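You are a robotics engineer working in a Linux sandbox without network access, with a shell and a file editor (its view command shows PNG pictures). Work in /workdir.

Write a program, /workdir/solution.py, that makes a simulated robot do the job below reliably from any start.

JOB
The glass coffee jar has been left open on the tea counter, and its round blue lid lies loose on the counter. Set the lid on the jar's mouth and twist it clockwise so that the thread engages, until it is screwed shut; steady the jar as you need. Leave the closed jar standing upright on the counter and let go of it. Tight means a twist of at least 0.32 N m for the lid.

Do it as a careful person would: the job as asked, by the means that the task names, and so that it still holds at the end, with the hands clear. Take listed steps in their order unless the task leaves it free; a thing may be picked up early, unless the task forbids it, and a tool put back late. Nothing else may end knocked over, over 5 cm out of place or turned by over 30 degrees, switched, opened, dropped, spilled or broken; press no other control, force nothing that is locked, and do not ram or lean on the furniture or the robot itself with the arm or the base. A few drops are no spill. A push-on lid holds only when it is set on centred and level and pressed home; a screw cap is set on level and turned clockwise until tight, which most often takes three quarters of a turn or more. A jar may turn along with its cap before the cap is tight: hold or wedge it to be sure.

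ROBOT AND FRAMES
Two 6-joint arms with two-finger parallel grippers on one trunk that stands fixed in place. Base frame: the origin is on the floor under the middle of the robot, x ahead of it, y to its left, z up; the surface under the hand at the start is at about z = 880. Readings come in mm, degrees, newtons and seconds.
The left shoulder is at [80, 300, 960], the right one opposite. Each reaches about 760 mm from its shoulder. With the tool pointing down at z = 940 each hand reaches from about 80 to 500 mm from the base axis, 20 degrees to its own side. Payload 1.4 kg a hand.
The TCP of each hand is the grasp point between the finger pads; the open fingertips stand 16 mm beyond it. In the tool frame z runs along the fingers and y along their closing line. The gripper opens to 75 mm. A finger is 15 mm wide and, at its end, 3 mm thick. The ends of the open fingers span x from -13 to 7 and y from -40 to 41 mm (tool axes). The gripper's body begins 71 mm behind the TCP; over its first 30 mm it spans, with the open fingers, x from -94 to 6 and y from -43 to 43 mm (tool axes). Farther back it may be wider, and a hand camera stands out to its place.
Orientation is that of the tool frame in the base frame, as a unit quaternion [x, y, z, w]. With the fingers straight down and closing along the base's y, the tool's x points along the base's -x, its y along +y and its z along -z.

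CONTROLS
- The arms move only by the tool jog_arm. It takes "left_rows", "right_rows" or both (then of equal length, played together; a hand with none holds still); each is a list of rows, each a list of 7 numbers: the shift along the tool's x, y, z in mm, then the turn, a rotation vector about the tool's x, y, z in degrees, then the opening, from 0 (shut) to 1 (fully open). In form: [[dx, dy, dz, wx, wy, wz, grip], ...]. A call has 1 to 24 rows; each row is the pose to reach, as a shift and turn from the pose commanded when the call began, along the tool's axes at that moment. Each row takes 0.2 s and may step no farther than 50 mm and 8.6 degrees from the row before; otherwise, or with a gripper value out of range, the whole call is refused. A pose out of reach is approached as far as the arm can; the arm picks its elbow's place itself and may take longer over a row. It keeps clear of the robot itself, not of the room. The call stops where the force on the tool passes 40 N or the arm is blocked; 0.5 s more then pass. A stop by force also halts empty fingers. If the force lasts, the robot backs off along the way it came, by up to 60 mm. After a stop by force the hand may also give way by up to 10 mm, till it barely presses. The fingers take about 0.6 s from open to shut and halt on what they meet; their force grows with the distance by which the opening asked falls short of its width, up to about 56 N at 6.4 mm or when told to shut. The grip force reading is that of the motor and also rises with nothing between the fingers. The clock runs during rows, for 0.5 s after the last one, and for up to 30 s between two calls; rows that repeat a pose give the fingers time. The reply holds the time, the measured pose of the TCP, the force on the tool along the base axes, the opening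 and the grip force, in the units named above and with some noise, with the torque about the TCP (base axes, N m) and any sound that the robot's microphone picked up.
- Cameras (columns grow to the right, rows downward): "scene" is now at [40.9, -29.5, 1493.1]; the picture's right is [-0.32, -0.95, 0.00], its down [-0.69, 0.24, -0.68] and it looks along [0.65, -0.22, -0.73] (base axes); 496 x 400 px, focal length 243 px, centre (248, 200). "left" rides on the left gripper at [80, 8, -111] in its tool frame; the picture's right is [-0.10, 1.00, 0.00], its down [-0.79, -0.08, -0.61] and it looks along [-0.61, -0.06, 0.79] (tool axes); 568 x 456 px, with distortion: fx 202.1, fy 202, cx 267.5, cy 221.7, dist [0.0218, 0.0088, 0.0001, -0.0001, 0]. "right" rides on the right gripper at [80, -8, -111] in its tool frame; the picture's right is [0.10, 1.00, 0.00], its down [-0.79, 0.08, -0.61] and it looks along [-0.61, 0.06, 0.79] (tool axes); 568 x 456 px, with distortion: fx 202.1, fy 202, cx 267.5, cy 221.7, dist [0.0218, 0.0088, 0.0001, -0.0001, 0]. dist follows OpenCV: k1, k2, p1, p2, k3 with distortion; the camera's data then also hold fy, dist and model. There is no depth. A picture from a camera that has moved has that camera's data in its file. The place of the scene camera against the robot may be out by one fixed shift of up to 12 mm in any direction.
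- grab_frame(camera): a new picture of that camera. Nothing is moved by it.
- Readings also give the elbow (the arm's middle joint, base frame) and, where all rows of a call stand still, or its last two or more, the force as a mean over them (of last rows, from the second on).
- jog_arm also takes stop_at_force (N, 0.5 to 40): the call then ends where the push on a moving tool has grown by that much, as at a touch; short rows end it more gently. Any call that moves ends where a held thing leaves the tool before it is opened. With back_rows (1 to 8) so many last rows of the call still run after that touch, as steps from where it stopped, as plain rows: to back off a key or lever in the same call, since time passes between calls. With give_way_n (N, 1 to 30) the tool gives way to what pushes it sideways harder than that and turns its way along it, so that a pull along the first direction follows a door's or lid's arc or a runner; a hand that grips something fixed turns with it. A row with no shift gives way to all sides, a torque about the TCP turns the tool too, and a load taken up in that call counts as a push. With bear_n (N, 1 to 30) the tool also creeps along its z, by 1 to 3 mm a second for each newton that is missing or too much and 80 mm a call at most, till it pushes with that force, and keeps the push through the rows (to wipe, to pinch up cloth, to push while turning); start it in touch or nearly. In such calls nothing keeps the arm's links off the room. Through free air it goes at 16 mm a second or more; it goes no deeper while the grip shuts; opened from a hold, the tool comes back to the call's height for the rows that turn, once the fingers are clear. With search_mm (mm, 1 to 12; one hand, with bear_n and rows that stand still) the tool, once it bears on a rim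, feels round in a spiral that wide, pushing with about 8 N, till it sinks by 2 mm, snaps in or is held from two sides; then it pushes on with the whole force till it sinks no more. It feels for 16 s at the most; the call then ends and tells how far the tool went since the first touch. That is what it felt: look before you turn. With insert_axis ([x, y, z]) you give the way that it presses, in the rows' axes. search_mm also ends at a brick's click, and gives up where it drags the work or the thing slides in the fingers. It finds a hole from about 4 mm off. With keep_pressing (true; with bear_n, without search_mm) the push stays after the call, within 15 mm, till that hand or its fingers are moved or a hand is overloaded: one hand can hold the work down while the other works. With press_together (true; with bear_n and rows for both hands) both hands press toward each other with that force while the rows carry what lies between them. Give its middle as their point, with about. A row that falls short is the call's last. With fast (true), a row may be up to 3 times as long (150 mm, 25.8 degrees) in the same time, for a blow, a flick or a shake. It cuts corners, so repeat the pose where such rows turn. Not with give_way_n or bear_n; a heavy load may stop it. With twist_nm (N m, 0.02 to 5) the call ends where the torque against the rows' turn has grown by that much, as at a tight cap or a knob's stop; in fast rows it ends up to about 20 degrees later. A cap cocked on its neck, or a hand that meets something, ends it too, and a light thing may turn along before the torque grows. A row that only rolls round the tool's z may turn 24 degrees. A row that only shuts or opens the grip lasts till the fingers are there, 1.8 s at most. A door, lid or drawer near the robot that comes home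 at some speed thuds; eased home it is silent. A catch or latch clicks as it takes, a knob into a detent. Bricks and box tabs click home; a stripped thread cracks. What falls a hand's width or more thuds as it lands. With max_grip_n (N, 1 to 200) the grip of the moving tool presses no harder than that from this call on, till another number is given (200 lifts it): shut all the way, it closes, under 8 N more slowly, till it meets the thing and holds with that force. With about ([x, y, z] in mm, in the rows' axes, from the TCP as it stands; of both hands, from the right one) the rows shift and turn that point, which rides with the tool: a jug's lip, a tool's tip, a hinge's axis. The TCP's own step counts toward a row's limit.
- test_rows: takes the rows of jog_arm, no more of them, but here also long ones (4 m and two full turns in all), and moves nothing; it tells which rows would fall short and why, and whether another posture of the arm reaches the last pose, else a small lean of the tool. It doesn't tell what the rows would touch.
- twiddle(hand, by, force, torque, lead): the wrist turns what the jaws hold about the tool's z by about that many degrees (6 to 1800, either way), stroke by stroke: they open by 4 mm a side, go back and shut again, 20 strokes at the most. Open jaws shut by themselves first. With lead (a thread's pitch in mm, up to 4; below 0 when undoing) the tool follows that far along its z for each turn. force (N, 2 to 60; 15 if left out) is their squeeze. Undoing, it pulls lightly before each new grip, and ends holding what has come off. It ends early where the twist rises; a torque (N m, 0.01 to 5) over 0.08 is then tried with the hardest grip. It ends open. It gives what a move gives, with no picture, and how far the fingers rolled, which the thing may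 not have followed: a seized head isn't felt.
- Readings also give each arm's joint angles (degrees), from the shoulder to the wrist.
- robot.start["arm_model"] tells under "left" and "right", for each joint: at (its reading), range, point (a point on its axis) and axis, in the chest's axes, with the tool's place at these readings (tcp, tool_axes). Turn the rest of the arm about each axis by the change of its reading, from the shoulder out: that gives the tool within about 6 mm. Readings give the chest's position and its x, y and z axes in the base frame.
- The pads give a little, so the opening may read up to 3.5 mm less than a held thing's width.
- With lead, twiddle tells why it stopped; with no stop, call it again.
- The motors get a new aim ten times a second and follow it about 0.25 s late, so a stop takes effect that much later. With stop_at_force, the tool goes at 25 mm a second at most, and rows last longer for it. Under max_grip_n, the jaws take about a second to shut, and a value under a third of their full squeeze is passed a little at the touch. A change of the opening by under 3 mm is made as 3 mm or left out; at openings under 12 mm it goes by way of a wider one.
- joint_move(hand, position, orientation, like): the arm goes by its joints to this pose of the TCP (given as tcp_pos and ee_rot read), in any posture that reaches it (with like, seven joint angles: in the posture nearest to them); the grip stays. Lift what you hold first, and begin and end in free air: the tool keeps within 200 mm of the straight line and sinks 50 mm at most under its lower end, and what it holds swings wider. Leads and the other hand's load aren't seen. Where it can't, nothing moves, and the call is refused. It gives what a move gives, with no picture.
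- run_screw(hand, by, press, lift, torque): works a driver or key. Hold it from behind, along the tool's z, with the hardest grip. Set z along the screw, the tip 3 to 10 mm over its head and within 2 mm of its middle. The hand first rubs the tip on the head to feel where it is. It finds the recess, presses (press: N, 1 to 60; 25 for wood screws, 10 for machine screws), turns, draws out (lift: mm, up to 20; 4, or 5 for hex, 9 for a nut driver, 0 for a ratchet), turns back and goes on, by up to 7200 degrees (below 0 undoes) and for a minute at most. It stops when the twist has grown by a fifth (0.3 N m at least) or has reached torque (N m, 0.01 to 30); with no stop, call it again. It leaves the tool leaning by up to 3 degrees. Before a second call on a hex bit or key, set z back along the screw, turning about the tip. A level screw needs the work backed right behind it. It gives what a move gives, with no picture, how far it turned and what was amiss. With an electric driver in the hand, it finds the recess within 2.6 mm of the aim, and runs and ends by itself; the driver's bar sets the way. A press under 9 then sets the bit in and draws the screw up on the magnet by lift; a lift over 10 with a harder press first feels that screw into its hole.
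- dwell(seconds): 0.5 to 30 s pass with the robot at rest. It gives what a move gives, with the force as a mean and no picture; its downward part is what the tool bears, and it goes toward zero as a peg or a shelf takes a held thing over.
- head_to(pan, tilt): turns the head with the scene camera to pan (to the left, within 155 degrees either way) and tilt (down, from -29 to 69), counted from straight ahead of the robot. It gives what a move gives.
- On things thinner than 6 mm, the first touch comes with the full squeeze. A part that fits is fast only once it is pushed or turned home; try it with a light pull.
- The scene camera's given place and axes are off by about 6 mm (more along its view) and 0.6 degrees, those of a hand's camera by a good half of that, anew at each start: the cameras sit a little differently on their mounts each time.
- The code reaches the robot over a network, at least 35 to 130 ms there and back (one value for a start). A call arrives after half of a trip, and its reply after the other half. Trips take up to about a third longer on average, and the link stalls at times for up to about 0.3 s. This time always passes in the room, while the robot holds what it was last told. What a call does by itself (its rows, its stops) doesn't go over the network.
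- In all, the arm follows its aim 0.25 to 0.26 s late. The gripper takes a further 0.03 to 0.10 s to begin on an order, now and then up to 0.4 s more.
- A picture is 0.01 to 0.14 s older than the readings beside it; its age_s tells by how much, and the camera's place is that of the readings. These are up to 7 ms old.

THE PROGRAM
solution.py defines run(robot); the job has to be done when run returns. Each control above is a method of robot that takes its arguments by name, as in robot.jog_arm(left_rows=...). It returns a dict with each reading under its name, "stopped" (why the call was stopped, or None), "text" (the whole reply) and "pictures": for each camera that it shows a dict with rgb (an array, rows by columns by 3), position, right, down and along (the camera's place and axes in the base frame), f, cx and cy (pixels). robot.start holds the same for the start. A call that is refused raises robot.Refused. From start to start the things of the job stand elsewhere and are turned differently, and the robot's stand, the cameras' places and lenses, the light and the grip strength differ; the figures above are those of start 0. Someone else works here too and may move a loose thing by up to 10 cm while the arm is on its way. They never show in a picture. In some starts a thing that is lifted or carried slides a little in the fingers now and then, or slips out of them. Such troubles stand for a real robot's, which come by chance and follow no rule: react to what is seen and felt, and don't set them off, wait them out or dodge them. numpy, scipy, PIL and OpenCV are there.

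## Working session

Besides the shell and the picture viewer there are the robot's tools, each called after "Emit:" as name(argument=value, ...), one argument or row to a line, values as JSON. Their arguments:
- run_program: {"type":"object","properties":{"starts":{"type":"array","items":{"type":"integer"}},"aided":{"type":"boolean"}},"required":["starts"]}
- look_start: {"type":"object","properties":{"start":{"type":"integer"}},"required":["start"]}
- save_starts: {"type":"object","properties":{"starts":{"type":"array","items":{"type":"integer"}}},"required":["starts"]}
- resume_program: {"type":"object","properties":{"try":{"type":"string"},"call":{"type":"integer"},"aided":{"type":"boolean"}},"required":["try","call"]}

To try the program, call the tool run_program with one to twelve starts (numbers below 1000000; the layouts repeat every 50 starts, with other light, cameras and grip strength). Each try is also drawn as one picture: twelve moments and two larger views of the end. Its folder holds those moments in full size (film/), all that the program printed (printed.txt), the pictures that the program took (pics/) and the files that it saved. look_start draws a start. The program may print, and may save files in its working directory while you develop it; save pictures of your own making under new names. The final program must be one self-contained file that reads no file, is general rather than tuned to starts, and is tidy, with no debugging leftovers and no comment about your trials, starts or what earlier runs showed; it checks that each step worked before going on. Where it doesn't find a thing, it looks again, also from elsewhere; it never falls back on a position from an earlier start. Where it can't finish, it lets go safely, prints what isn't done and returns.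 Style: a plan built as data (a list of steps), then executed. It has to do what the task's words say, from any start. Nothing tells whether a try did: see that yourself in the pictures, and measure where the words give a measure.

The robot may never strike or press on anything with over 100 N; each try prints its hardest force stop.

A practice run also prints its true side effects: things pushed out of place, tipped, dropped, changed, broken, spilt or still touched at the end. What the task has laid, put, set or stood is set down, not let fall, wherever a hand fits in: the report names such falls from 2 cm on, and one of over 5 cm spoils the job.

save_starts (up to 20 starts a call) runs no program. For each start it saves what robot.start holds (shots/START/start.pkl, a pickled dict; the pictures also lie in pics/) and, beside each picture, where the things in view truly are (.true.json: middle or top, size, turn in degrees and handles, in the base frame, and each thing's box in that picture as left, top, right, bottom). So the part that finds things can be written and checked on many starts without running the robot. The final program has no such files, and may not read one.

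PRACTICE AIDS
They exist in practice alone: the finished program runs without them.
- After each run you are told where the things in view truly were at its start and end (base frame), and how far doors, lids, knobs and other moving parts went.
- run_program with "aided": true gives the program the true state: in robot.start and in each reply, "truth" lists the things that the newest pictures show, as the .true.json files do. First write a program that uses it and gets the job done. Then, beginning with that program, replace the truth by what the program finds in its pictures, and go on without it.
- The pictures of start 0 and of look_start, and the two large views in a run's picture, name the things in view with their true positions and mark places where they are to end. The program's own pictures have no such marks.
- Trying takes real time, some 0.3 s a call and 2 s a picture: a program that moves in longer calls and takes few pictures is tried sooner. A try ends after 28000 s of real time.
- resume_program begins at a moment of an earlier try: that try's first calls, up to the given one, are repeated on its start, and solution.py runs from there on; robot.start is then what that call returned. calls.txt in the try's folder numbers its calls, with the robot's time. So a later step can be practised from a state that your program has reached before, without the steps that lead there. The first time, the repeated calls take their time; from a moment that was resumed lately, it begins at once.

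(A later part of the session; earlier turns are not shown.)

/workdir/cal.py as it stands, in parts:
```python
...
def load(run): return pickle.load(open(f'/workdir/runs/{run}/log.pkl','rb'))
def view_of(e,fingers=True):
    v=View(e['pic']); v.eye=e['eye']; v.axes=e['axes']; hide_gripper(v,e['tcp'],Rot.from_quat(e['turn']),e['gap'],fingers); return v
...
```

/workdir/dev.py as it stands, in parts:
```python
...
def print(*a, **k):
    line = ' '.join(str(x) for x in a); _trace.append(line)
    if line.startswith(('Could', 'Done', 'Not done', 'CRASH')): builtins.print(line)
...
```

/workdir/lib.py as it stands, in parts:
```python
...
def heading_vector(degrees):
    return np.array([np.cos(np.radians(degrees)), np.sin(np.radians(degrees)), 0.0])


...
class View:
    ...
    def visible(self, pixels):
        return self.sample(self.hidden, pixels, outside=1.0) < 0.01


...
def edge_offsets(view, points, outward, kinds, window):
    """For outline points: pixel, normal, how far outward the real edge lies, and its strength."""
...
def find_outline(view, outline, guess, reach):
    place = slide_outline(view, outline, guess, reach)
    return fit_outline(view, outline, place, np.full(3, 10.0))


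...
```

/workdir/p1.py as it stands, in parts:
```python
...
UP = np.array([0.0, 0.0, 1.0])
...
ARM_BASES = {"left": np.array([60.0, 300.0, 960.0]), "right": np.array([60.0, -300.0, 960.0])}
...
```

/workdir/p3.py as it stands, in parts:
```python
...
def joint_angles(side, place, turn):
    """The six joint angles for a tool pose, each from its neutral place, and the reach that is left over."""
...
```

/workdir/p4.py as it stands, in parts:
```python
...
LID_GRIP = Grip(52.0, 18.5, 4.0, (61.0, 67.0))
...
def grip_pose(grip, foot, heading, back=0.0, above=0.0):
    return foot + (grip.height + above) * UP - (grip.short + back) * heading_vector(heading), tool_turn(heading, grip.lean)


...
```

```bash
cd /workdir && cat p4.py
```

```text
# ---------------------------------------------------------------- the job

PARKED = {"left": np.array([330.0, 330.0, 1060.0]), "right": np.array([330.0, -330.0, 1060.0])}
HEAD_POSES = [(-3, 50), (-22, 44), (20, 44)]
# A grip: the fingers' lean, the height over the thing's foot, how far short of its axis, and the openings that fit.
Grip = namedtuple("Grip", "lean height short gaps")
NECK_GRIP = Grip(62.0, 152.0, 0.0, (54.0, 67.0))
WAIST_GRIP = Grip(90.0, 60.0, 7.0, (69.5, 74.7))
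LID_GRIP = Grip(52.0, 18.5, 4.0, (61.0, 67.0))
WAIST_HEADING = 25.0
EASY_REACH, TIGHT_REACH = 35.0, 22.0
JAR_WEIGHT = 4.5
CARRY_HEIGHT, HOVER_HEIGHT = 13.0, JAR_HEIGHT + 12
# A flat hand's camera hangs below the counter's top, so it has to stay outside of the edge.
CAMERA_SETBACK = 122.0
# The jar is closed at a spot where the right camera clears the edge and the left hand can swing round the lid.
SPOT_FROM_EDGE, SPOT_FROM_LEFT_ARM = 58.0, 545.0
ROOM_FOR_LID = 140.0
FAR_FROM_HOME = 180.0
# The lid's way onto the mouth: ahead of the mouth's middle, above the rim, its tilt, and the push downward.
HOOK_PATH = [(-5, 10, 12, 0.0), (-5, 0, 12, 0.0), (-5, -1, 12, 1.5), (2, -4, 12, 1.5), (1, -6, 0, 1.5), (0, -10, 0, 2.0)]
TIGHT_TWIST = 0.45
LEAST_TURN, MOST_TURN = 150.0, 900.0
LOOSE, ENGAGED, TIGHT = "loose", "on the thread but not tight", "screwed tight"
ROUNDS = 10


def grip_pose(grip, foot, heading, back=0.0, above=0.0):
    return foot + (grip.height + above) * UP - (grip.short + back) * heading_vector(heading), tool_turn(heading, grip.lean)


def reach_left_over(hand, grip, foot):
    return hand.spare_reach(*grip_pose(grip, foot, hand.heading_to(foot)))


def lean_to_reach(hand, grip, start, goal, flattest):
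    """The grip, as much flatter as it takes to hold a thing with its foot at the start and at the goal."""
    while grip.lean < flattest and min(reach_left_over(hand, grip, foot) for foot in (start, goal)) < EASY_REACH:
        grip = grip._replace(lean=grip.lean + 2)
    if reach_left_over(hand, grip, start) < 0:
        raise Trouble("it is out of reach")
    return grip


class Job:
    def __init__(self, robot):
        self.robot, self.readings = robot, dict(robot.start)
        self.left, self.right = (Hand(robot, side, self.readings) for side in ("left", "right"))
        self.head_poses = deque(HEAD_POSES)
        self.room_yaw = self.edge = None
        self.jar = self.lid = None  # their feet, as the head sees them
        self.home = self.spot = None  # where the jar stood at first, and where it is closed
        self.lid_on_jar, self.thread, self.turned = False, LOOSE, 0.0
        self.neck_grip, self.lid_grip = NECK_GRIP, LID_GRIP
        self.neck = self.waist = None  # the jar's foot, while the right hand is round its neck or its waist
        self.lid_rest = self.cap = None  # the held lid's foot: where it can be laid down, or where it sits on the jar

    @property
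    def closed(self):
        return self.lid_on_jar and self.thread == TIGHT

    # ---- finding things

    @property
    def inward(self):
        return heading_vector(self.room_yaw)

    @property
    def leftward(self):
        return heading_vector(self.room_yaw + 90)

    def on_counter(self, depth, sideways):
        return (np.multiply.outer(self.edge + depth, self.inward) + np.multiply.outer(sideways, self.leftward)
                + COUNTER_Z * UP)

    def counter_views(self):
        """Pictures of the counter from one place after another."""
        for pan, tilt in self.head_poses:
            self.readings.update(self.robot.head_to(pan=pan, tilt=tilt))
            view = View(self.robot.grab_frame(camera="scene")["pictures"]["scene"])
            axes, doubt = room_axes(view, steps_within(30, 1.5))
            if doubt > 0.5:
                continue
            if self.edge is None:
                self.room_yaw = heading_of(axes[:, 0])
            view.axes = Rot.from_euler("z", self.room_yaw, degrees=True).as_matrix() @ axes.T @ view.axes
            self.edge = self.edge or front_edge(view, self.room_yaw)
            if self.edge:
                yield view
        for hand, heading in ((self.left, -40), (self.right, 40)) if self.edge else ():
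            hand.move(PARKED[hand.side], tool_turn(heading, 30))
            view = hand.look(self.room_yaw)
            self.park(hand)
            yield view

    def survey(self):
        self.jar = self.lid = None
        for view in self.counter_views():
            places = self.on_counter(*grid(np.arange(10, 330, 6), np.arange(-420, 400, 6)).T)
            if self.jar is None:
                place, score = search_counter(view, jar_patches(view), places)
                if score < 0.5:
                    continue
                self.jar = place
            on_jar = self.jar + grid(steps_within(12, 4), steps_within(12, 4), [145.0, 160.0])
            place, score = search_counter(view, lid_patches(view), np.vstack([places, on_jar]))
            if score > 0.6:
                self.lid, self.lid_on_jar = place, place[2] > COUNTER_Z
                self.home = self.jar if self.home is None else self.home
                spots = self.on_counter(SPOT_FROM_EDGE, np.arange(-20.0, 90.0))
                self.spot = min(spots, key=lambda at: abs(np.linalg.norm(at - ARM_BASES["left"]) - SPOT_FROM_LEFT_ARM))
                return
        raise Trouble("no jar is seen standing on the counter" if self.jar is None else "the lid is not seen")

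    def see(self, view, outline, guess, reach, least):
        place, share = find_outline(view, lambda at: outline(view.eye, at), guess, reach)
        if share < least:
            self.head_poses.rotate(-1)
            raise Trouble("it is not where it was seen before")
        return place

    def approach(self, hand, outline, grip, foot, heading, stations, least):
        """Go through stations (back from the grip, above it), looking anew at each. Returns the thing's foot."""
        for number, station in enumerate(stations):
            hand.move(*grip_pose(grip, foot, heading, *station), step=12.0 if number else 20.0)
            foot = self.see(hand.look(self.room_yaw), outline, foot, (10, 10, 15) if number else (32, 25, 40), least)
        return foot

    def take(self, hand, grip):
        hand.grip(0.0)
        self.check_hold(hand, grip)

    def check_hold(self, hand, grip):
        if not grip.gaps[0] < hand.gap < grip.gaps[1]:
            raise Trouble(f"the {hand.side} hand has no proper hold, at an opening of {hand.gap} mm")

    # ---- the jar

    def room_lacking(self):
        return 0.0 if self.lid_on_jar else max(ROOM_FOR_LID - (self.lid - self.jar) @ self.leftward, 0.0)

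    def jar_must_move(self):
        return not self.closed and (self.room_lacking() or np.linalg.norm(self.spot - self.jar) > 15)

    def jar_far_from_home(self):
        return np.linalg.norm(self.home - self.jar) > FAR_FROM_HOME

    def take_neck(self):
        hand, heading = self.right, self.right.heading_to(self.jar)
        self.neck_grip = lean_to_reach(hand, NECK_GRIP, self.jar + 25 * UP, self.spot + 25 * UP, 86.0)
        self.neck = self.approach(hand, jar_outline, self.neck_grip, self.jar, heading, [(130, 0), (60, 0)], 0.25)
        hand.creep(*grip_pose(self.neck_grip, self.neck, heading), stride=22.0)
        self.take(hand, self.neck_grip)

    def carry_jar(self, goal):
        hand, start, end = self.right, self.neck, self.neck + goal - self.jar
        for foot, step in ((start, 2.5), (end, 10.0)):
            pose = grip_pose(self.neck_grip, foot, hand.heading_to(foot), above=CARRY_HEIGHT)
            hand.move(*pose, step, push=-JAR_WEIGHT)
            hand.settle(*pose, within=5.0)
        self.jar, self.neck = goal, end
        self.check_hold(hand, self.neck_grip)
        self.set_jar_down()

    def set_jar_down(self):
        hand = self.right
        hand.move(hand.place * FLAT + (self.neck[2] + NECK_GRIP.height) * UP, step=2.5, free=False)
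        hand.relax()

    def make_room_for_lid(self):
        self.carry_jar(self.jar - (self.room_lacking() + 15) * self.leftward)

    def bring_jar(self):
        self.carry_jar(self.spot)
        self.leave_neck()

    def put_jar_back(self):
        self.carry_jar(self.on_counter(SPOT_FROM_EDGE + 10, self.home @ self.leftward))
        self.leave_neck()

    def leave_neck(self):
        hand, top, self.neck = self.right, self.neck[2] + JAR_HEIGHT, None
        if hand.gap < 20:
            hand.move(hand.place * FLAT + max(hand.place[2], top + 45) * UP, step=8.0, push=0.0, free=False)
        hand.grip(1.0)
        hand.move(hand.place - 100 * hand.ahead, step=12.0)

    def take_waist(self):
        hand, heading = self.right, self.room_yaw + WAIST_HEADING
        foot = self.approach(hand, jar_outline, WAIST_GRIP, self.jar, heading, [(110, 90), (70, 65)], 0.25)
        hand.move(*grip_pose(WAIST_GRIP, foot, heading, back=60), step=10.0)
        self.waist = foot
        hand.creep(*grip_pose(WAIST_GRIP, foot, heading, back=40))
        hand.creep(*grip_pose(WAIST_GRIP, foot, heading))
        self.take(hand, WAIST_GRIP)

    def leave_waist(self):
        hand, self.waist = self.right, None
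        hand.grip(1.0)
        hand.move(hand.place - 70 * hand.ahead, step=6.0)

    # ---- the lid

    def close_on_lid(self):
        """Close the left hand on the lid where it lies. Returns its foot."""
        hand, heading = self.left, self.left.heading_to(self.lid)
        from_edge = (self.lid @ self.inward - self.edge) / (heading_vector(heading) @ self.inward)
        flattest = 66.0 if self.lid_on_jar or from_edge < CAMERA_SETBACK else LID_GRIP.lean
        grip = self.lid_grip = lean_to_reach(hand, LID_GRIP, self.lid, self.spot + HOVER_HEIGHT * UP, flattest)
        stations = np.array([(66, 52), (26, 26), (8, 6)]) + [0, 1.5 * (grip.lean - LID_GRIP.lean)]
        hand.move(*grip_pose(grip, self.lid, heading, *stations[0] + 30), step=25.0)
        foot = self.approach(hand, lid_outline, grip, self.lid, heading, stations, 0.5)
        hand.creep(*grip_pose(grip, foot, heading))
        hand.settle(*grip_pose(grip, foot, heading), within=2.5)
        self.take(hand, grip)
        return foot

    def take_lid(self):
        hand = self.left
        foot = self.close_on_lid()
        self.thread, self.turned = LOOSE, 0.0
        self.lid_rest = self.on_counter(85, self.spot @ self.leftward + 190) + (foot - self.lid) * UP
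        hand.move(hand.place + (30 if self.lid_on_jar else CARRY_HEIGHT) * UP, step=5.0)
        self.carry_lid_aside()
        self.check_hold(hand, LID_GRIP)

    def lid_grip_too_steep(self):
        return (self.lid_rest is not None and self.lid_grip.lean == LID_GRIP.lean
                and reach_left_over(self.left, self.lid_grip, self.spot + HOVER_HEIGHT * UP) < TIGHT_REACH)

    def retake_lid(self):
        self.lay_lid_down()
        self.left.grip(1.0)
        self.take_lid()

    def carry_lid_aside(self):
        hand = self.left
        place, turn = grip_pose(self.lid_grip, self.lid_rest, hand.heading_to(self.lid_rest), above=CARRY_HEIGHT)
        if hand.place[2] > place[2] + 60:
            hand.move(hand.place * FLAT + (place[2] + JAR_HEIGHT + 10) * UP, step=10.0, push=0.0, free=False)
            hand.move(place + (JAR_HEIGHT + 10) * UP - 30 * hand.ahead, turn)
        hand.move(place, turn, step=15.0)

    def lay_lid_down(self):
        hand = self.left
        self.carry_lid_aside()
        hand.move(hand.place - CARRY_HEIGHT * UP, step=3.0, push=1.0, free=False)
        hand.relax()
        self.lid, self.lid_on_jar, self.lid_rest = self.lid_rest * FLAT + COUNTER_Z * UP, False, None

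    def see_held_lid(self, view):
        """The held lid's foot and axis in tool axes."""
        hand, (place, turn) = self.left, self.left.pose
        frame = turn * tool_turn(0, self.lid_grip.lean).inv()
        hide_gripper(view, place, turn, hand.gap, fingers=False)

        def axis(tilts):
            return frame.apply(unit(np.r_[np.radians(tilts), 1.0]))

        guess = place + frame.apply([LID_GRIP.short, 0, -LID_GRIP.height])
        foot = slide_outline(view, lambda at: lid_outline(view.eye, at, axis([0, 0])), guess, (5, 12, 15))
        values, share = fit_outline(view, lambda v: lid_outline(view.eye, v[:3], axis(v[3:])),
                                    np.r_[foot, 0, 0], np.array([10, 10, 10, 3.0, 1.5]))
        hide_gripper(view, place, turn, hand.gap)
        if share < 0.5:
            raise Trouble("the lid has shifted in the fingers")
        return turn.inv().apply(values[:3] - place), turn.inv().apply(axis(values[3:]))

    def hover_lid(self, foot, reach):
        """Bring the held lid just over the mouth. Returns the jar's foot, and the lid's foot and level turn."""
        hand = self.left
        for _ in range(6):
            view = hand.look(self.room_yaw)
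            held, axis = self.see_held_lid(view)
            foot, reach = self.see(view, jar_outline, foot, reach, 0.15), (8, 8, 10)
            turn = tool_turn(hand.heading_to(foot), self.lid_grip.lean)
            turn = Rot.from_rotvec(np.cross(turn.apply(axis), UP)) * turn
            miss = foot + HOVER_HEIGHT * UP - hand.place - hand.turn.apply(held)
            if abs(miss @ np.cross(UP, hand.ahead)) < 0.9 and np.linalg.norm(miss) < 5:
                break
            hand.settle(foot + HOVER_HEIGHT * UP - turn.apply(held), turn, within=0.7, tries=1)
        return foot, held, turn

    def seat_lid(self):
        hand = self.left
        self.check_hold(hand, LID_GRIP)
        near, turn = grip_pose(self.lid_grip, self.waist, hand.heading_to(self.waist), 45, HOVER_HEIGHT + 13)
        hand.move(near + 110 * self.leftward + 50 * self.inward, turn)
        hand.move(near, turn)
        foot, reach = self.waist, (32, 25, 40)
        for _ in range(5):
            foot, held, turn = self.hover_lid(foot, reach)
            ahead, rim, reach = heading_vector(hand.angles[0]), foot + JAR_HEIGHT * UP, (8, 8, 10)
            for forward, height, tilt, push in HOOK_PATH:
                tilted = Rot.from_rotvec(tilt * np.cross(ahead, UP), degrees=True) * turn
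                hand.move(rim + forward * ahead + height * UP - tilted.apply(held), tilted, 2.5, push, free=height > 5)
            self.check_hold(hand, LID_GRIP)
            lid = hand.place + hand.turn.apply(held)
            if lid[2] < rim[2] - 8:
                self.cap, self.lid_rest, self.lid_on_jar, self.thread = lid, None, True, ENGAGED
                return
            hand.move(foot + HOVER_HEIGHT * UP - turn.apply(held), turn, 4.0, push=0.0)
        raise Trouble("the lid does not go onto the mouth")

    def take_cap(self):
        self.cap = self.close_on_lid()

    def swing_range(self):
        """The left hand's first and last heading in a clockwise stroke."""
        hand, radial = self.left, self.left.heading_to(self.cap)
        headings = np.arange(min(radial + 35, self.room_yaw + WAIST_HEADING - 23), radial - 35, -1.0)
        spare = np.array([hand.spare_reach(*grip_pose(self.lid_grip, self.cap, heading)) for heading in headings])
        return headings[(spare > TIGHT_REACH) | (np.abs(headings - radial) < 12)][[0, -1]]

    def stroke(self, end, push):
        """Turn the lid clockwise about its axis, up to a heading. Returns whether it got tight."""
        hand, (place, turn) = self.left, self.left.pose
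        whole, turned, step = heading_of(hand.ahead) - end, 0.0, 4.0
        while turned < whole - 1:
            angles = np.linspace(turned, min(turned + step, whole), 2 + int(step / 4))[1:]
            spins = [Rot.from_euler("z", -angle, degrees=True) for angle in (*angles, angles[-1])]
            hand.follow([(self.cap + spin.apply(place - self.cap), spin * turn) for spin in spins], push)
            self.turned, turned = self.turned + angles[-1] - turned, angles[-1]
            self.check_hold(hand, LID_GRIP)
            self.check_hold(self.right, WAIST_GRIP)
            twist = (hand.reading("moment")[2] - self.right.reading("moment")[2]) / 2
            if twist > TIGHT_TWIST:
                return True
            step = 3.0 if twist > 0.2 else min(2 * step, 11.0)
        return False

    def regrip(self, heading):
        hand = self.left
        hand.relax()
        hand.grip(1.0)
        start = heading_of(hand.ahead)
        headings = np.linspace(start, heading, 2 + int(abs(heading - start) / 5))
        hand.follow([grip_pose(self.lid_grip, self.cap, h) for h in (*headings, heading)], free=True)
        self.take(hand, LID_GRIP)

    def screw_lid(self):
        """Turn stroke by stroke, till both hands feel the lid tight, and again so with a fresh grip."""
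        hand, (first, last) = self.left, self.swing_range()
        height, limit = hand.place[2], self.turned + MOST_TURN
        tight = self.stroke(last, 1.5)
        self.cap = self.cap + (hand.place[2] - height) * UP
        while self.turned < limit:
            self.regrip((first + last) / 2 if tight else first)
            before, tight = tight, self.stroke(last, 1.0)
            if before and tight:
                if self.turned < LEAST_TURN:
                    raise Trouble("the lid binds before it is screwed home")
                self.thread = TIGHT
                return
        raise Trouble("the lid turns without getting tight")

    # ---- the end

    def park(self, hand):
        if np.linalg.norm(hand.place - PARKED[hand.side]) > 40:
            hand.move(hand.place - 60 * heading_vector(hand.angles[0] + hand.angles[4]) + 40 * UP, step=12.0, push=0.0)
        hand.move(PARKED[hand.side], tool_turn(0, 45), step=25.0)

    def let_go(self):
        """Set down whatever is held, and take both hands clear."""
        if self.neck is not None:
            if self.right.holding:
                self.set_jar_down()
            self.leave_neck()
        if self.cap is not None:
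            self.left.relax()
        elif self.lid_rest is not None and self.left.holding:
            self.lay_lid_down()
        self.lid_rest = self.cap = None
        if self.waist is not None:
            self.leave_waist()
        for hand in (self.right, self.left):
            if hand.holding:
                hand.grip(1.0)
            self.park(hand)
            if hand.opening < 1:
                hand.grip(1.0)

    def inspect(self):
        self.survey()
        if not self.closed:
            raise Trouble("the lid is not on the jar")


Step = namedtuple("Step", "what action needed", defaults=[lambda job: True])
PLAN = [
    Step("take the hands out of the view", Job.let_go),
    Step("find the jar and the lid", Job.survey),
    Step("lift the loose lid off the jar", Job.take_lid, lambda job: job.lid_on_jar and job.thread == LOOSE),
    Step("take the jar by its neck", Job.take_neck, Job.jar_must_move),
    Step("move the jar away from the lid", Job.make_room_for_lid, Job.room_lacking),
    Step("pick up the lid", Job.take_lid, lambda job: not job.lid_on_jar),
    Step("take the lid anew with a flatter hand", Job.retake_lid, Job.lid_grip_too_steep),
    Step("stand the jar between the hands", Job.bring_jar, lambda job: job.neck is not None),
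    Step("hold the jar by its waist", Job.take_waist, lambda job: not job.closed),
    Step("take hold of the lid on the jar", Job.take_cap, lambda job: job.thread == ENGAGED),
    Step("set the lid on the jar's mouth", Job.seat_lid, lambda job: job.thread == LOOSE),
    Step("screw the lid tight", Job.screw_lid, lambda job: job.thread == ENGAGED),
    Step("let go of the jar", Job.let_go),
    Step("see the lid on the jar", Job.inspect),
    Step("take the closed jar", Job.take_neck, Job.jar_far_from_home),
    Step("put the jar back where it stood", Job.put_jar_back, lambda job: job.neck is not None),
    Step("take the hands clear", Job.let_go),
    Step("see that the closed jar stands", Job.inspect),
]


def attempt(job, steps):
    """Do the steps that are needed. Returns the one that failed, or None."""
    for step in steps:
        try:
            if step.needed(job):
                step.action(job)
        except (Trouble, job.robot.Refused) as trouble:
            print(f"Could not {step.what}: {trouble}.")
            return step
    return None


def run(robot):
    job = Job(robot)
    for _ in range(ROUNDS):
        failed = attempt(job, PLAN)
        if failed is None:
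            print("Done: the lid is screwed tight and the jar stands on the counter.")
            return
    attempt(job, [Step("let go safely", Job.let_go)])
    print(f"Not done: could not {failed.what}; the lid is {job.thread}.")
```

```bash
cd /workdir && cat t21.py && cat summ.py && cat showlog.py && cat cal.py && cat lay.py && ls && ls runs 2>/dev/null | tail -5
```

```text
from cal import *
from scipy.optimize import least_squares
rows=pickle.load(open('my/rows.pkl','rb'))
Q0={}
for s in range(40):
    st=pickle.load(open(f'shots/{s}/start.pkl','rb'))
    for side in('left','right'): Q0[s,side]=joint_angles(side,np.array(st[side+'_tcp_pos']),Rot.from_quat(st[side+'_ee_rot']))[0]
def res(p):
    out=[]
    for s,step,side,off,_,_,ang,true in rows:
        q=ang-np.r_[0,0,0,off]
        d=np.r_[0,p[0]*off[0],p[1]*off[0],(1-p[0]-p[1])*off[0],off[1],off[2]]
        disp=lambda q: tool_pose(side,q+d)[0]-tool_pose(side,q)[0]
        out.append(true-(disp(q)-p[2]*disp(Q0[s,side])))
    return np.array(out)
for p in([0,0,0],[0,0,1],[1/3,1/3,1]):
    r=res(p); print(p,'rms',np.sqrt((r**2).mean(0)),'max',np.abs(r).max(0))
p=least_squares(lambda p:res(p).ravel(),[.2,.2,1],loss='soft_l1',f_scale=3).x; r=res(p); print(np.round(p,2).tolist(),'rms',np.sqrt((r**2).mean(0)),'max',np.abs(r).max(0))
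for st in('take_lid','take_waist','take_neck','seat_lid'):
    k=[x[1]==st for x in rows]; print(st,r[k].mean(0),r[k].std(0))
from cal import *
import sys,glob,re,os
for d in sorted([d for a in sys.argv[1:] for d in glob.glob(f'runs/{a}*')],key=lambda d:(d[:8],int(d.split('start')[1]))):
    f=d+'/trace.txt' if os.path.exists(d+'/trace.txt') else d+'/printed.txt'
    L=open(f).read().split('\n'); M=pickle.load(open(d+'/moves.pkl','rb')); G=pickle.load(open(d+'/log.pkl','rb'))
    sc=[m for m in M if m['step']=='screw_lid']; out=d[5:]+' '+('OK ' if any(l.startswith('Done') for l in L) else 'FAIL ')+'t%d'%M[-1]['rd']['time_s']
    w=[m['rd']['right_finger_gap'] for m in M if m['step']=='take_waist']
    tw=[m for m in M if m['step']=='take_waist']
    if w: out+=' waist %.1f'%w[-1]
    if tw and tw[-1]['truth']: out+=' pushed %.0f'%np.linalg.norm(np.subtract(tw[-1]['truth']['coffee jar']['centre'],tw[max(-len(tw),-7)]['truth']['coffee jar']['centre']))
    se=[m for m in M if m['step']=='seat_lid']
    out+=' looks %d hooks %d'%(sum(e['step']=='seat_lid' for e in G),sum(a['push']==0 and b['push']>0 for a,b in zip(se,se[1:])))
    if sc:
        T=[(m['rd']['left_moment'][2]-m['rd']['right_moment'][2])/2 for m in sc]
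        out+=' gapend %.1f Tmax %.2f'%(sc[-1]['rd']['right_finger_gap'],max(T))
        if sc[0]['truth']:
            allm=se[-1:]+[m for m in M if m['call']>=sc[0]['call']]
            rel=np.unwrap([m['truth']['lid']['yaw']-m['truth']['coffee jar']['yaw'] for m in allm],period=360)
            out+=' seatz %d turned %d (max %d) tilt %d'%(allm[0]['truth']['lid']['centre'][2],rel[0]-rel[-1],rel[0]-rel.min(),max(m['truth']['coffee jar']['tilt'] for m in sc))
    q={}
    for e in G:
        for ft in e['fits']: q.setdefault((e['step'],len(ft['px'])),[]).append(ft['share'])
    out+=' q '+' '.join('%s%s %.2f'%(k[0].split('_')[0][0]+k[0].split('_')[-1][0],'J' if k[1]>100 else 'L',min(v)) for k,v in q.items())
    print(out)
    for l in L:
        if l.startswith(('Could','CRASH','Not')) or ('TEXT' in l and 'held thing' not in l and 'stops so far' not in l): print('      ',l[:170])
import sys,pickle,cv2,numpy as np
# showlog.py run out cols scale idx...   (draws fits; hand pictures flipped)
run,out,cols,sc=sys.argv[1],sys.argv[2],int(sys.argv[3]),float(sys.argv[4])
log=pickle.load(open(f'runs/{run}/log.pkl','rb'))
idx=[int(a) for a in sys.argv[5:]] or range(len(log))
ims=[]
for i in idx:
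    e=log[i]; im=cv2.resize(np.ascontiguousarray(e['pic']['rgb'][...,::-1]),None,fx=sc,fy=sc,interpolation=cv2.INTER_CUBIC if sc>1 else cv2.INTER_AREA)
    for f in e['fits']:
        for p,o,w in zip(f['px'],f['o'],f['w']):
            cv2.circle(im,(int((p[0]+.5)*sc),int((p[1]+.5)*sc)),1,(0,255,0) if w>.4 and abs(o)<1.2 else (0,0,255),-1)
    im=im[::-1,::-1].copy()
    cv2.putText(im,f"{i} {e['side']} {e['step']}",(3,14),0,0.5,(0,255,255),1); ims.append(im)
H,W=ims[0].shape[:2]; rows=(len(ims)+cols-1)//cols
m=np.zeros((rows*H,cols*W,3),np.uint8)
for k,i in enumerate(ims): m[k//cols*H:k//cols*H+H,k%cols*W:k%cols*W+W]=i
cv2.imwrite(out,m)
from lib import *
import pickle
np.set_printoptions(precision=1,suppress=True,linewidth=200)
def load(run): return pickle.load(open(f'/workdir/runs/{run}/log.pkl','rb'))
def view_of(e,fingers=True):
    v=View(e['pic']); v.eye=e['eye']; v.axes=e['axes']; hide_gripper(v,e['tcp'],Rot.from_quat(e['turn']),e['gap'],fingers); return v
def rectify(v,foot,R=50,h0=-8,h1=195,s=4,marks=True):
    t=(v.eye-foot)*FLAT; d=np.linalg.norm(t); t/=d; a=np.cross(UP,t)
    r,h=np.meshgrid(np.arange(-R,R,1/s),np.arange(h1,h0,-1/s))
    c=np.abs(r)/d
    P=foot+(np.abs(r)*c)[...,None]*t+(r*np.sqrt(1-c*c))[...,None]*a+h[...,None]*UP
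    px=v.project(P).astype(np.float32)
    im=cv2.remap(np.ascontiguousarray(v.rgb[...,::-1]),px,None,cv2.INTER_CUBIC)
    im=(255*(im/255.)**0.75).astype(np.uint8)
    if marks:
        for hh in np.arange(0,164,5.):
            for sg in(-1,1): cv2.circle(im,(int((R+sg*jar_radius(hh))*s),int((h1-hh)*s)),1,(0,0,255) if hh%20 else (0,255,0),-1)
    return im
def held_lid(e):
    v=view_of(e,False); t=Rot.from_quat(e['turn']); a=unit(t.apply(UP)*FLAT)
    held=tool_turn(0,52).inv().apply([4,0,-18.5]); ax=t.apply(tool_turn(0,52).inv().apply(UP))
    p,sd,q=find_outline(v,lambda at: lid_outline(v.eye,at,ax),e['tcp']+t.apply(held),(6,6,10))
    return p,ax,q,(tool_turn(0,52)*t.inv()).apply(p-e['tcp'])
import json,glob,numpy as np
from lib import *
def layouts():
    out={}
    for s in range(40):
        T={}
        for f in glob.glob(f'/workdir/shots/{s}/pics/*.true.json'):
            d=json.load(open(f))
            for t in (d if isinstance(d,list) else d.get('things',d.get('truth',[]))): T[t['name']]=t
        yaw=T['lid']['yaw']; inward=heading_vector(yaw); left=heading_vector(yaw+90)
        mw=np.array(T['microwave door']['centre']) if 'microwave door' in T else np.array(T['tea counter drawer 1']['centre'])-226*inward-565*left
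        out[s]=dict(yaw=yaw,mw=(mw@inward,mw@left),jar=np.array(T['coffee jar']['centre']),lid=np.array(T['lid']['centre']),T=T)
    return out
if __name__=='__main__':
    import pickle
    L=layouts()
    for s,l in L.items():
        inward=heading_vector(l['yaw']); left=heading_vector(l['yaw']+90)
        f=glob.glob(f'runs/02[012]_start{s}/state_survey.pkl'); e=pickle.load(open(f[0],'rb'))[0] if f else None
        edge=l['mw'][0]+26
        print(s,'yaw',l['yaw'],'edge %.0f'%edge,'mwside %.0f'%l['mw'][1],'est',e and (round(e['room_yaw'],1),e['edge']),'jar dep %.0f side %.0f'%(l['jar']@inward-edge,l['jar']@left),'lid dep %.0f side %.0f'%(l['lid']@inward-edge,l['lid']@left),'dL %.0f'%np.linalg.norm((l['lid']-ARM_BASES['left'])[:2]))
cal.py
dev.py
kin.py
lay.py
lib.py
lst.py
mk.sh
mont.py
my
p1.py
p2.py
p3.py
p3_old.py
p3_v2.py
p4.py
p4_old.py
p4_v2.py
pics
rect.py
runs
shots
showlog.py
slides.py
solution.py
start0
summ.py
t1.py
t10.py
t11.py
t12.py
t13.py
t14.py
t15.py
t16.py
t17.py
t18.py
t19.py
t2.py
t20.py
t21.py
t3.py
t4.py
t5.py
t6.py
t7.py
t8.py
t9.py
vis.py
x1.py
x10.py
x11.py
x12.py
x13.py
x2.py
x3.py
x4.py
x5.py
x6.py
x7.py
x8.py
x9.py
025_start34
025_start35
025_start36
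025_start37
025_start38
```

```bash
cd /workdir && cp p1.py p1_v3.py && cp p2.py p2_v3.py && cp p3.py p3_v3.py && cp p4.py p4_v3.py && python3 summ.py 025 024 && nproc && python3 - <<'E'
from cal import *
st=pickle.load(open('shots/0/start.pkl','rb'))
print([(j.get('range')) for j in st['arm_model']['left']['joints']] if 'joints' in st['arm_model']['left'] else st['arm_model']['left'])
b=ARM_BASES['left']
for d in (520,530,539,550,560,580,600,620,640,660):
    f=np.array([b[0]+d,b[1],880.])
    print(d,round(np.linalg.norm(f-b)),[round(joint_angles('left',*grip_pose(LID_GRIP._replace(lean=l),f+h*UP,0))[1]) for l,h in((52,175),(66,175),(52,0),(66,0))])
E
```

```text
024_start21 OK t204 waist 73.3 pushed 1 looks 5 hooks 1 gapend 73.2 Tmax 0.51 seatz 1037 turned 264 (max 264) tilt 1 q tnJ 0.52 tlL 0.92 twJ 0.42 slL 0.62 slJ 0.19
024_start33 OK t214 waist 73.6 pushed 4 looks 2 hooks 1 gapend 72.9 Tmax 0.54 seatz 1037 turned 266 (max 267) tilt 1 q tnJ 0.39 tlL 0.90 twJ 0.43 slL 0.66 slJ 0.28
025_start17 OK t364 waist 74.1 pushed 1 looks 3 hooks 1 gapend 74.1 Tmax 0.48 seatz 1037 turned 265 (max 266) tilt 1 q tnJ 0.28 tlL 0.90 twJ 0.43 slL 0.70 slJ 0.24
       Could not stand the jar between the hands: stopped in row 14 (right hand): the held thing left the tool; the commanded pose is now the measured one.
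       Could not stand the jar between the hands: stopped in row 6 (right hand): the held thing left the tool; the commanded pose is now the measured one.
       Could not stand the jar between the hands: stopped in row 6 (right hand): the held thing left the tool; the commanded pose is now the measured one.
025_start19 OK t341 waist 73.9 pushed 2 looks 6 hooks 1 gapend 73.7 Tmax 0.50 seatz 1037 turned 264 (max 265) tilt 1 q tnJ 0.37 tlL 0.90 twJ 0.43 slL 0.70 slJ 0.13
       Could not set the lid on the jar's mouth: it is not where it was seen before.
       Could not put the jar back where it stood: stopped in row 11 (right hand): the held thing left the tool; the commanded pose is now the measured one.
       Could not put the jar back where it stood: stopped in row 2 (right hand): the held thing left the tool; the commanded pose is now the measured one.
025_start28 OK t230 waist 74.4 pushed 2 looks 3 hooks 1 gapend 74.1 Tmax 0.49 seatz 1039 turned 267 (max 267) tilt 1 q tnJ 0.57 tlL 0.88 twJ 0.39 slL 0.94 slJ 0.26
       Could not stand the jar between the hands: stopped in row 6 (right hand): the held thing left the tool; the commanded pose is now the measured one.
025_start29 OK t286 waist 73.3 pushed 1 looks 3 hooks 1 gapend 73.3 Tmax 0.55 seatz 1046 turned 296 (max 298) tilt 1 q tnJ 0.47 tlL 0.98 twJ 0.40 slL 0.98 slJ 0.30
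       Could not put the jar back where it stood: stopped in row 7 (right hand): the held thing left the tool; the commanded pose is now the measured one.
       Could not put the jar back where it stood: stopped in row 2 (right hand): the held thing left the tool; the commanded pose is now the measured one.
       Could not put the jar back where it stood: stopped in row 17 (right hand): the held thing left the tool; the commanded pose is now the measured one.
025_start30 OK t228 waist 74.1 pushed 1 looks 6 hooks 1 gapend 73.1 Tmax 0.60 seatz 1037 turned 265 (max 265) tilt 1 q tnJ 0.48 tlL 0.82 twJ 0.42 slL 0.90 slJ 0.26
       Could not stand the jar between the hands: stopped in row 1 (right hand): the held thing left the tool; the commanded pose is now the measured one.
025_start31 OK t239 waist 74.1 pushed 6 looks 7 hooks 2 gapend 73.7 Tmax 0.56 seatz 1038 turned 284 (max 285) tilt 1 q tnJ 0.40 tlL 0.84 twJ 0.44 slL 0.80 slJ 0.21
       Could not put the jar back where it stood: stopped in row 14 (right hand): the held thing left the tool; the commanded pose is now the measured one.
025_start32 OK t214 waist 74.4 pushed 9 looks 6 hooks 1 gapend 74.1 Tmax 0.49 seatz 1037 turned 264 (max 264) tilt 0 q tnJ 0.45 tlL 0.84 twJ 0.35 slL 0.92 slJ 0.28
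025_start34 OK t222 waist 73.8 pushed 1 looks 3 hooks 1 gapend 73.8 Tmax 0.56 seatz 1036 turned 264 (max 265) tilt 1 q tnJ 0.50 tlL 1.00 twJ 0.50 slL 0.76 slJ 0.22
025_start35 OK t197 waist 74.2 pushed 3 looks 3 hooks 1 gapend 73.8 Tmax 0.55 seatz 1041 turned 266 (max 266) tilt 1 q tnJ 0.45 tlL 0.90 twJ 0.36 slL 0.88 slJ 0.35
025_start36 OK t179 waist 73.6 pushed 1 looks 3 hooks 1 gapend 72.6 Tmax 0.49 seatz 1037 turned 265 (max 265) tilt 1 q tnJ 0.54 tlL 0.86 twJ 0.40 slL 1.00 slJ 0.39
025_start37 OK t215 waist 73.3 pushed 3 looks 6 hooks 1 gapend 72.6 Tmax 0.54 seatz 1037 turned 261 (max 262) tilt 1 q tnJ 0.37 tlL 0.96 twJ 0.43 slL 0.54 slJ 0.22
025_start38 OK t190 waist 73.4 pushed 1 looks 6 hooks 1 gapend 72.4 Tmax 0.52 seatz 1037 turned 269 (max 269) tilt 1 q tnJ 0.52 tlL 0.86 twJ 0.43 slL 0.98 slJ 0.27
2
{'at': [0.33, 26.59, 0.0, 93.33, 59.68, 90.42, -0.31], 'range': [[-148.0, 173.0], [-88.0, 118.0], [0.0, 0.0], [2.0, 175.0], [-88.0, 88.0], [2.0, 178.0], [-118.0, 118.0]], 'point': [[60.0, 300.0, -40.9], [80.0, 299.9, 0.0], [80.0, 299.9, 0.0], [198.2, 299.2, 236.1], [440.4, 297.8, 165.9], [480.5, 297.6, 92.2], [441.2, 298.1, 56.6]], 'axis': [[0.0, 0.0, -1.0], [0.0057, 1.0, 0.0], [0.0, 0.0, 0.0], [0.0057, 1.0, 0.0], [0.0057, 1.0, 0.0], [1.0, -0.0057, 0.007], [-0.007, -0.0072, 1.0]], 'slides': [False, False, False, False, False, False, False], 'tcp': [398.1, 299.5, -74.7], 'tool_axes': [[-0.9999, 0.0112, -0.007], [0.0112, 0.9999, 0.0073], [0.007, 0.0072, -1.0]]}
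520 526 [70, 129, 161, 212]
530 536 [63, 121, 152, 202]
539 545 [56, 114, 143, 194]
550 556 [47, 106, 133, 183]
560 566 [39, 98, 123, 173]
580 585 [24, 82, 104, 154]
600 605 [7, 65, 85, 134]
620 625 [-9, 48, 66, 114]
640 645 [-26, 32, 47, 95]
660 665 [-42, 14, 27, 75]
```

```bash
cd /workdir && cat > t30.py <<'E'
from cal import *
import glob,sys,time
def shares(v,out):
    px,n,o,w=edge_offsets(v,*out,2.0); good=(w>.4)&(np.abs(o)<1.2); vis=v.visible(px-2*n)&v.visible(px+2*n)
    return good.mean(), good.sum()/max(vis.sum(),1), vis.mean()
rng=np.random.default_rng(0); rows=[]
for d in sorted(glob.glob('runs/02[2-5]*')):
    try: G=load(d[5:])
    except Exception: continue
    prev=None;k=0
    for i,e in enumerate(G):
        k=k+1 if prev==e['step'] else 0; prev=e['step']
        if e['step'] not in('take_neck','take_waist','take_lid') or not e['fits']: continue
        k%=3 if e['step']=='take_lid' else 2
        v=view_of(e); f=e['fits'][-1]['values']; ol=lid_outline if e['step']=='take_lid' else jar_outline
        o=lambda at: ol(v.eye,at)
        closed=e['truth']['lid']['centre'][2]>1000
        rows.append((d,i,e['step'],k,closed,0,0,0,*shares(v,o(f))))
        for _ in range(3):
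            dist=rng.uniform(15,100); a=rng.uniform(-110,110); off=-dist*heading_vector(a)
            p,q=find_outline(v,o,f+off,(10,10,15) if k else (32,25,40))
            rows.append((d,i,e['step'],k,closed,dist,a,np.linalg.norm(p-f),*shares(v,o(p))))
pickle.dump(rows,open('my/fp.pkl','wb'))
E
cat > t31.py <<'E'
import pickle,numpy as np
np.set_printoptions(precision=2,suppress=True,linewidth=200)
rows=pickle.load(open('my/fp.pkl','rb'))
for key in sorted({r[2:5] for r in rows}):
    R=np.array([r[5:] for r in rows if r[2:5]==key],float)
    T=R[R[:,0]==0]; F=R[(R[:,0]>0)&(R[:,2]>8)]
    print(key,'n',len(T),'true min',T[:,3:].min(0),'med',np.median(T[:,3:],0),'| false n',len(F),'max',F[:,3:5].max(0),'p90',np.percentile(F[:,3:5],90,0),'med',np.median(F[:,3:5],0))
E
time python3 t30.py && python3 t31.py
```

```text
('take_lid', 0, False) n 32 true min [0.88 1.   0.88] med [1. 1. 1.] | false n 41 max [0.44 0.44] p90 [0.38 0.38] med [0.24 0.24]
('take_lid', 1, False) n 32 true min [0.98 0.98 1.  ] med [1. 1. 1.] | false n 70 max [0.44 0.44] p90 [0.34 0.34] med [0.12 0.13]
('take_lid', 2, False) n 32 true min [0.82 0.9  0.8 ] med [0.9 1.  0.9] | false n 78 max [0.46 0.55] p90 [0.33 0.35] med [0.16 0.18]
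('take_neck', 0, False) n 33 true min [0.4  0.45 0.88] med [0.65 0.66 1.  ] | false n 55 max [0.5  0.59] p90 [0.28 0.31] med [0.15 0.16]
('take_neck', 0, True) n 13 true min [0.39 0.44 0.88] med [0.57 0.57 1.  ] | false n 25 max [0.43 0.49] p90 [0.28 0.29] med [0.18 0.22]
('take_neck', 1, False) n 33 true min [0.35 0.42 0.82] med [0.54 0.59 0.9 ] | false n 93 max [0.29 0.33] p90 [0.15 0.22] med [0.09 0.12]
('take_neck', 1, True) n 13 true min [0.26 0.34 0.77] med [0.41 0.46 0.89] | false n 36 max [0.21 0.27] p90 [0.18 0.25] med [0.13 0.17]
('take_waist', 0, False) n 26 true min [0.34 0.42 0.76] med [0.43 0.55 0.79] | false n 47 max [0.45 0.58] p90 [0.2  0.26] med [0.14 0.19]
('take_waist', 0, True) n 3 true min [0.35 0.45 0.79] med [0.36 0.46 0.79] | false n 8 max [0.14 0.19] p90 [0.14 0.19] med [0.12 0.16]
('take_waist', 1, False) n 26 true min [0.41 0.48 0.81] med [0.47 0.56 0.85] | false n 73 max [0.33 0.38] p90 [0.15 0.22] med [0.08 0.12]
('take_waist', 1, True) n 3 true min [0.38 0.47 0.81] med [0.39 0.48 0.81] | false n 9 max [0.13 0.16] p90 [0.11 0.15] med [0.06 0.09]/workdir/lib.py:40: RuntimeWarning: invalid value encountered in divide
  return v / np.linalg.norm(v, axis=-1, keepdims=True)

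real	1m37.556s
user	1m36.286s
sys	0m7.957s
```

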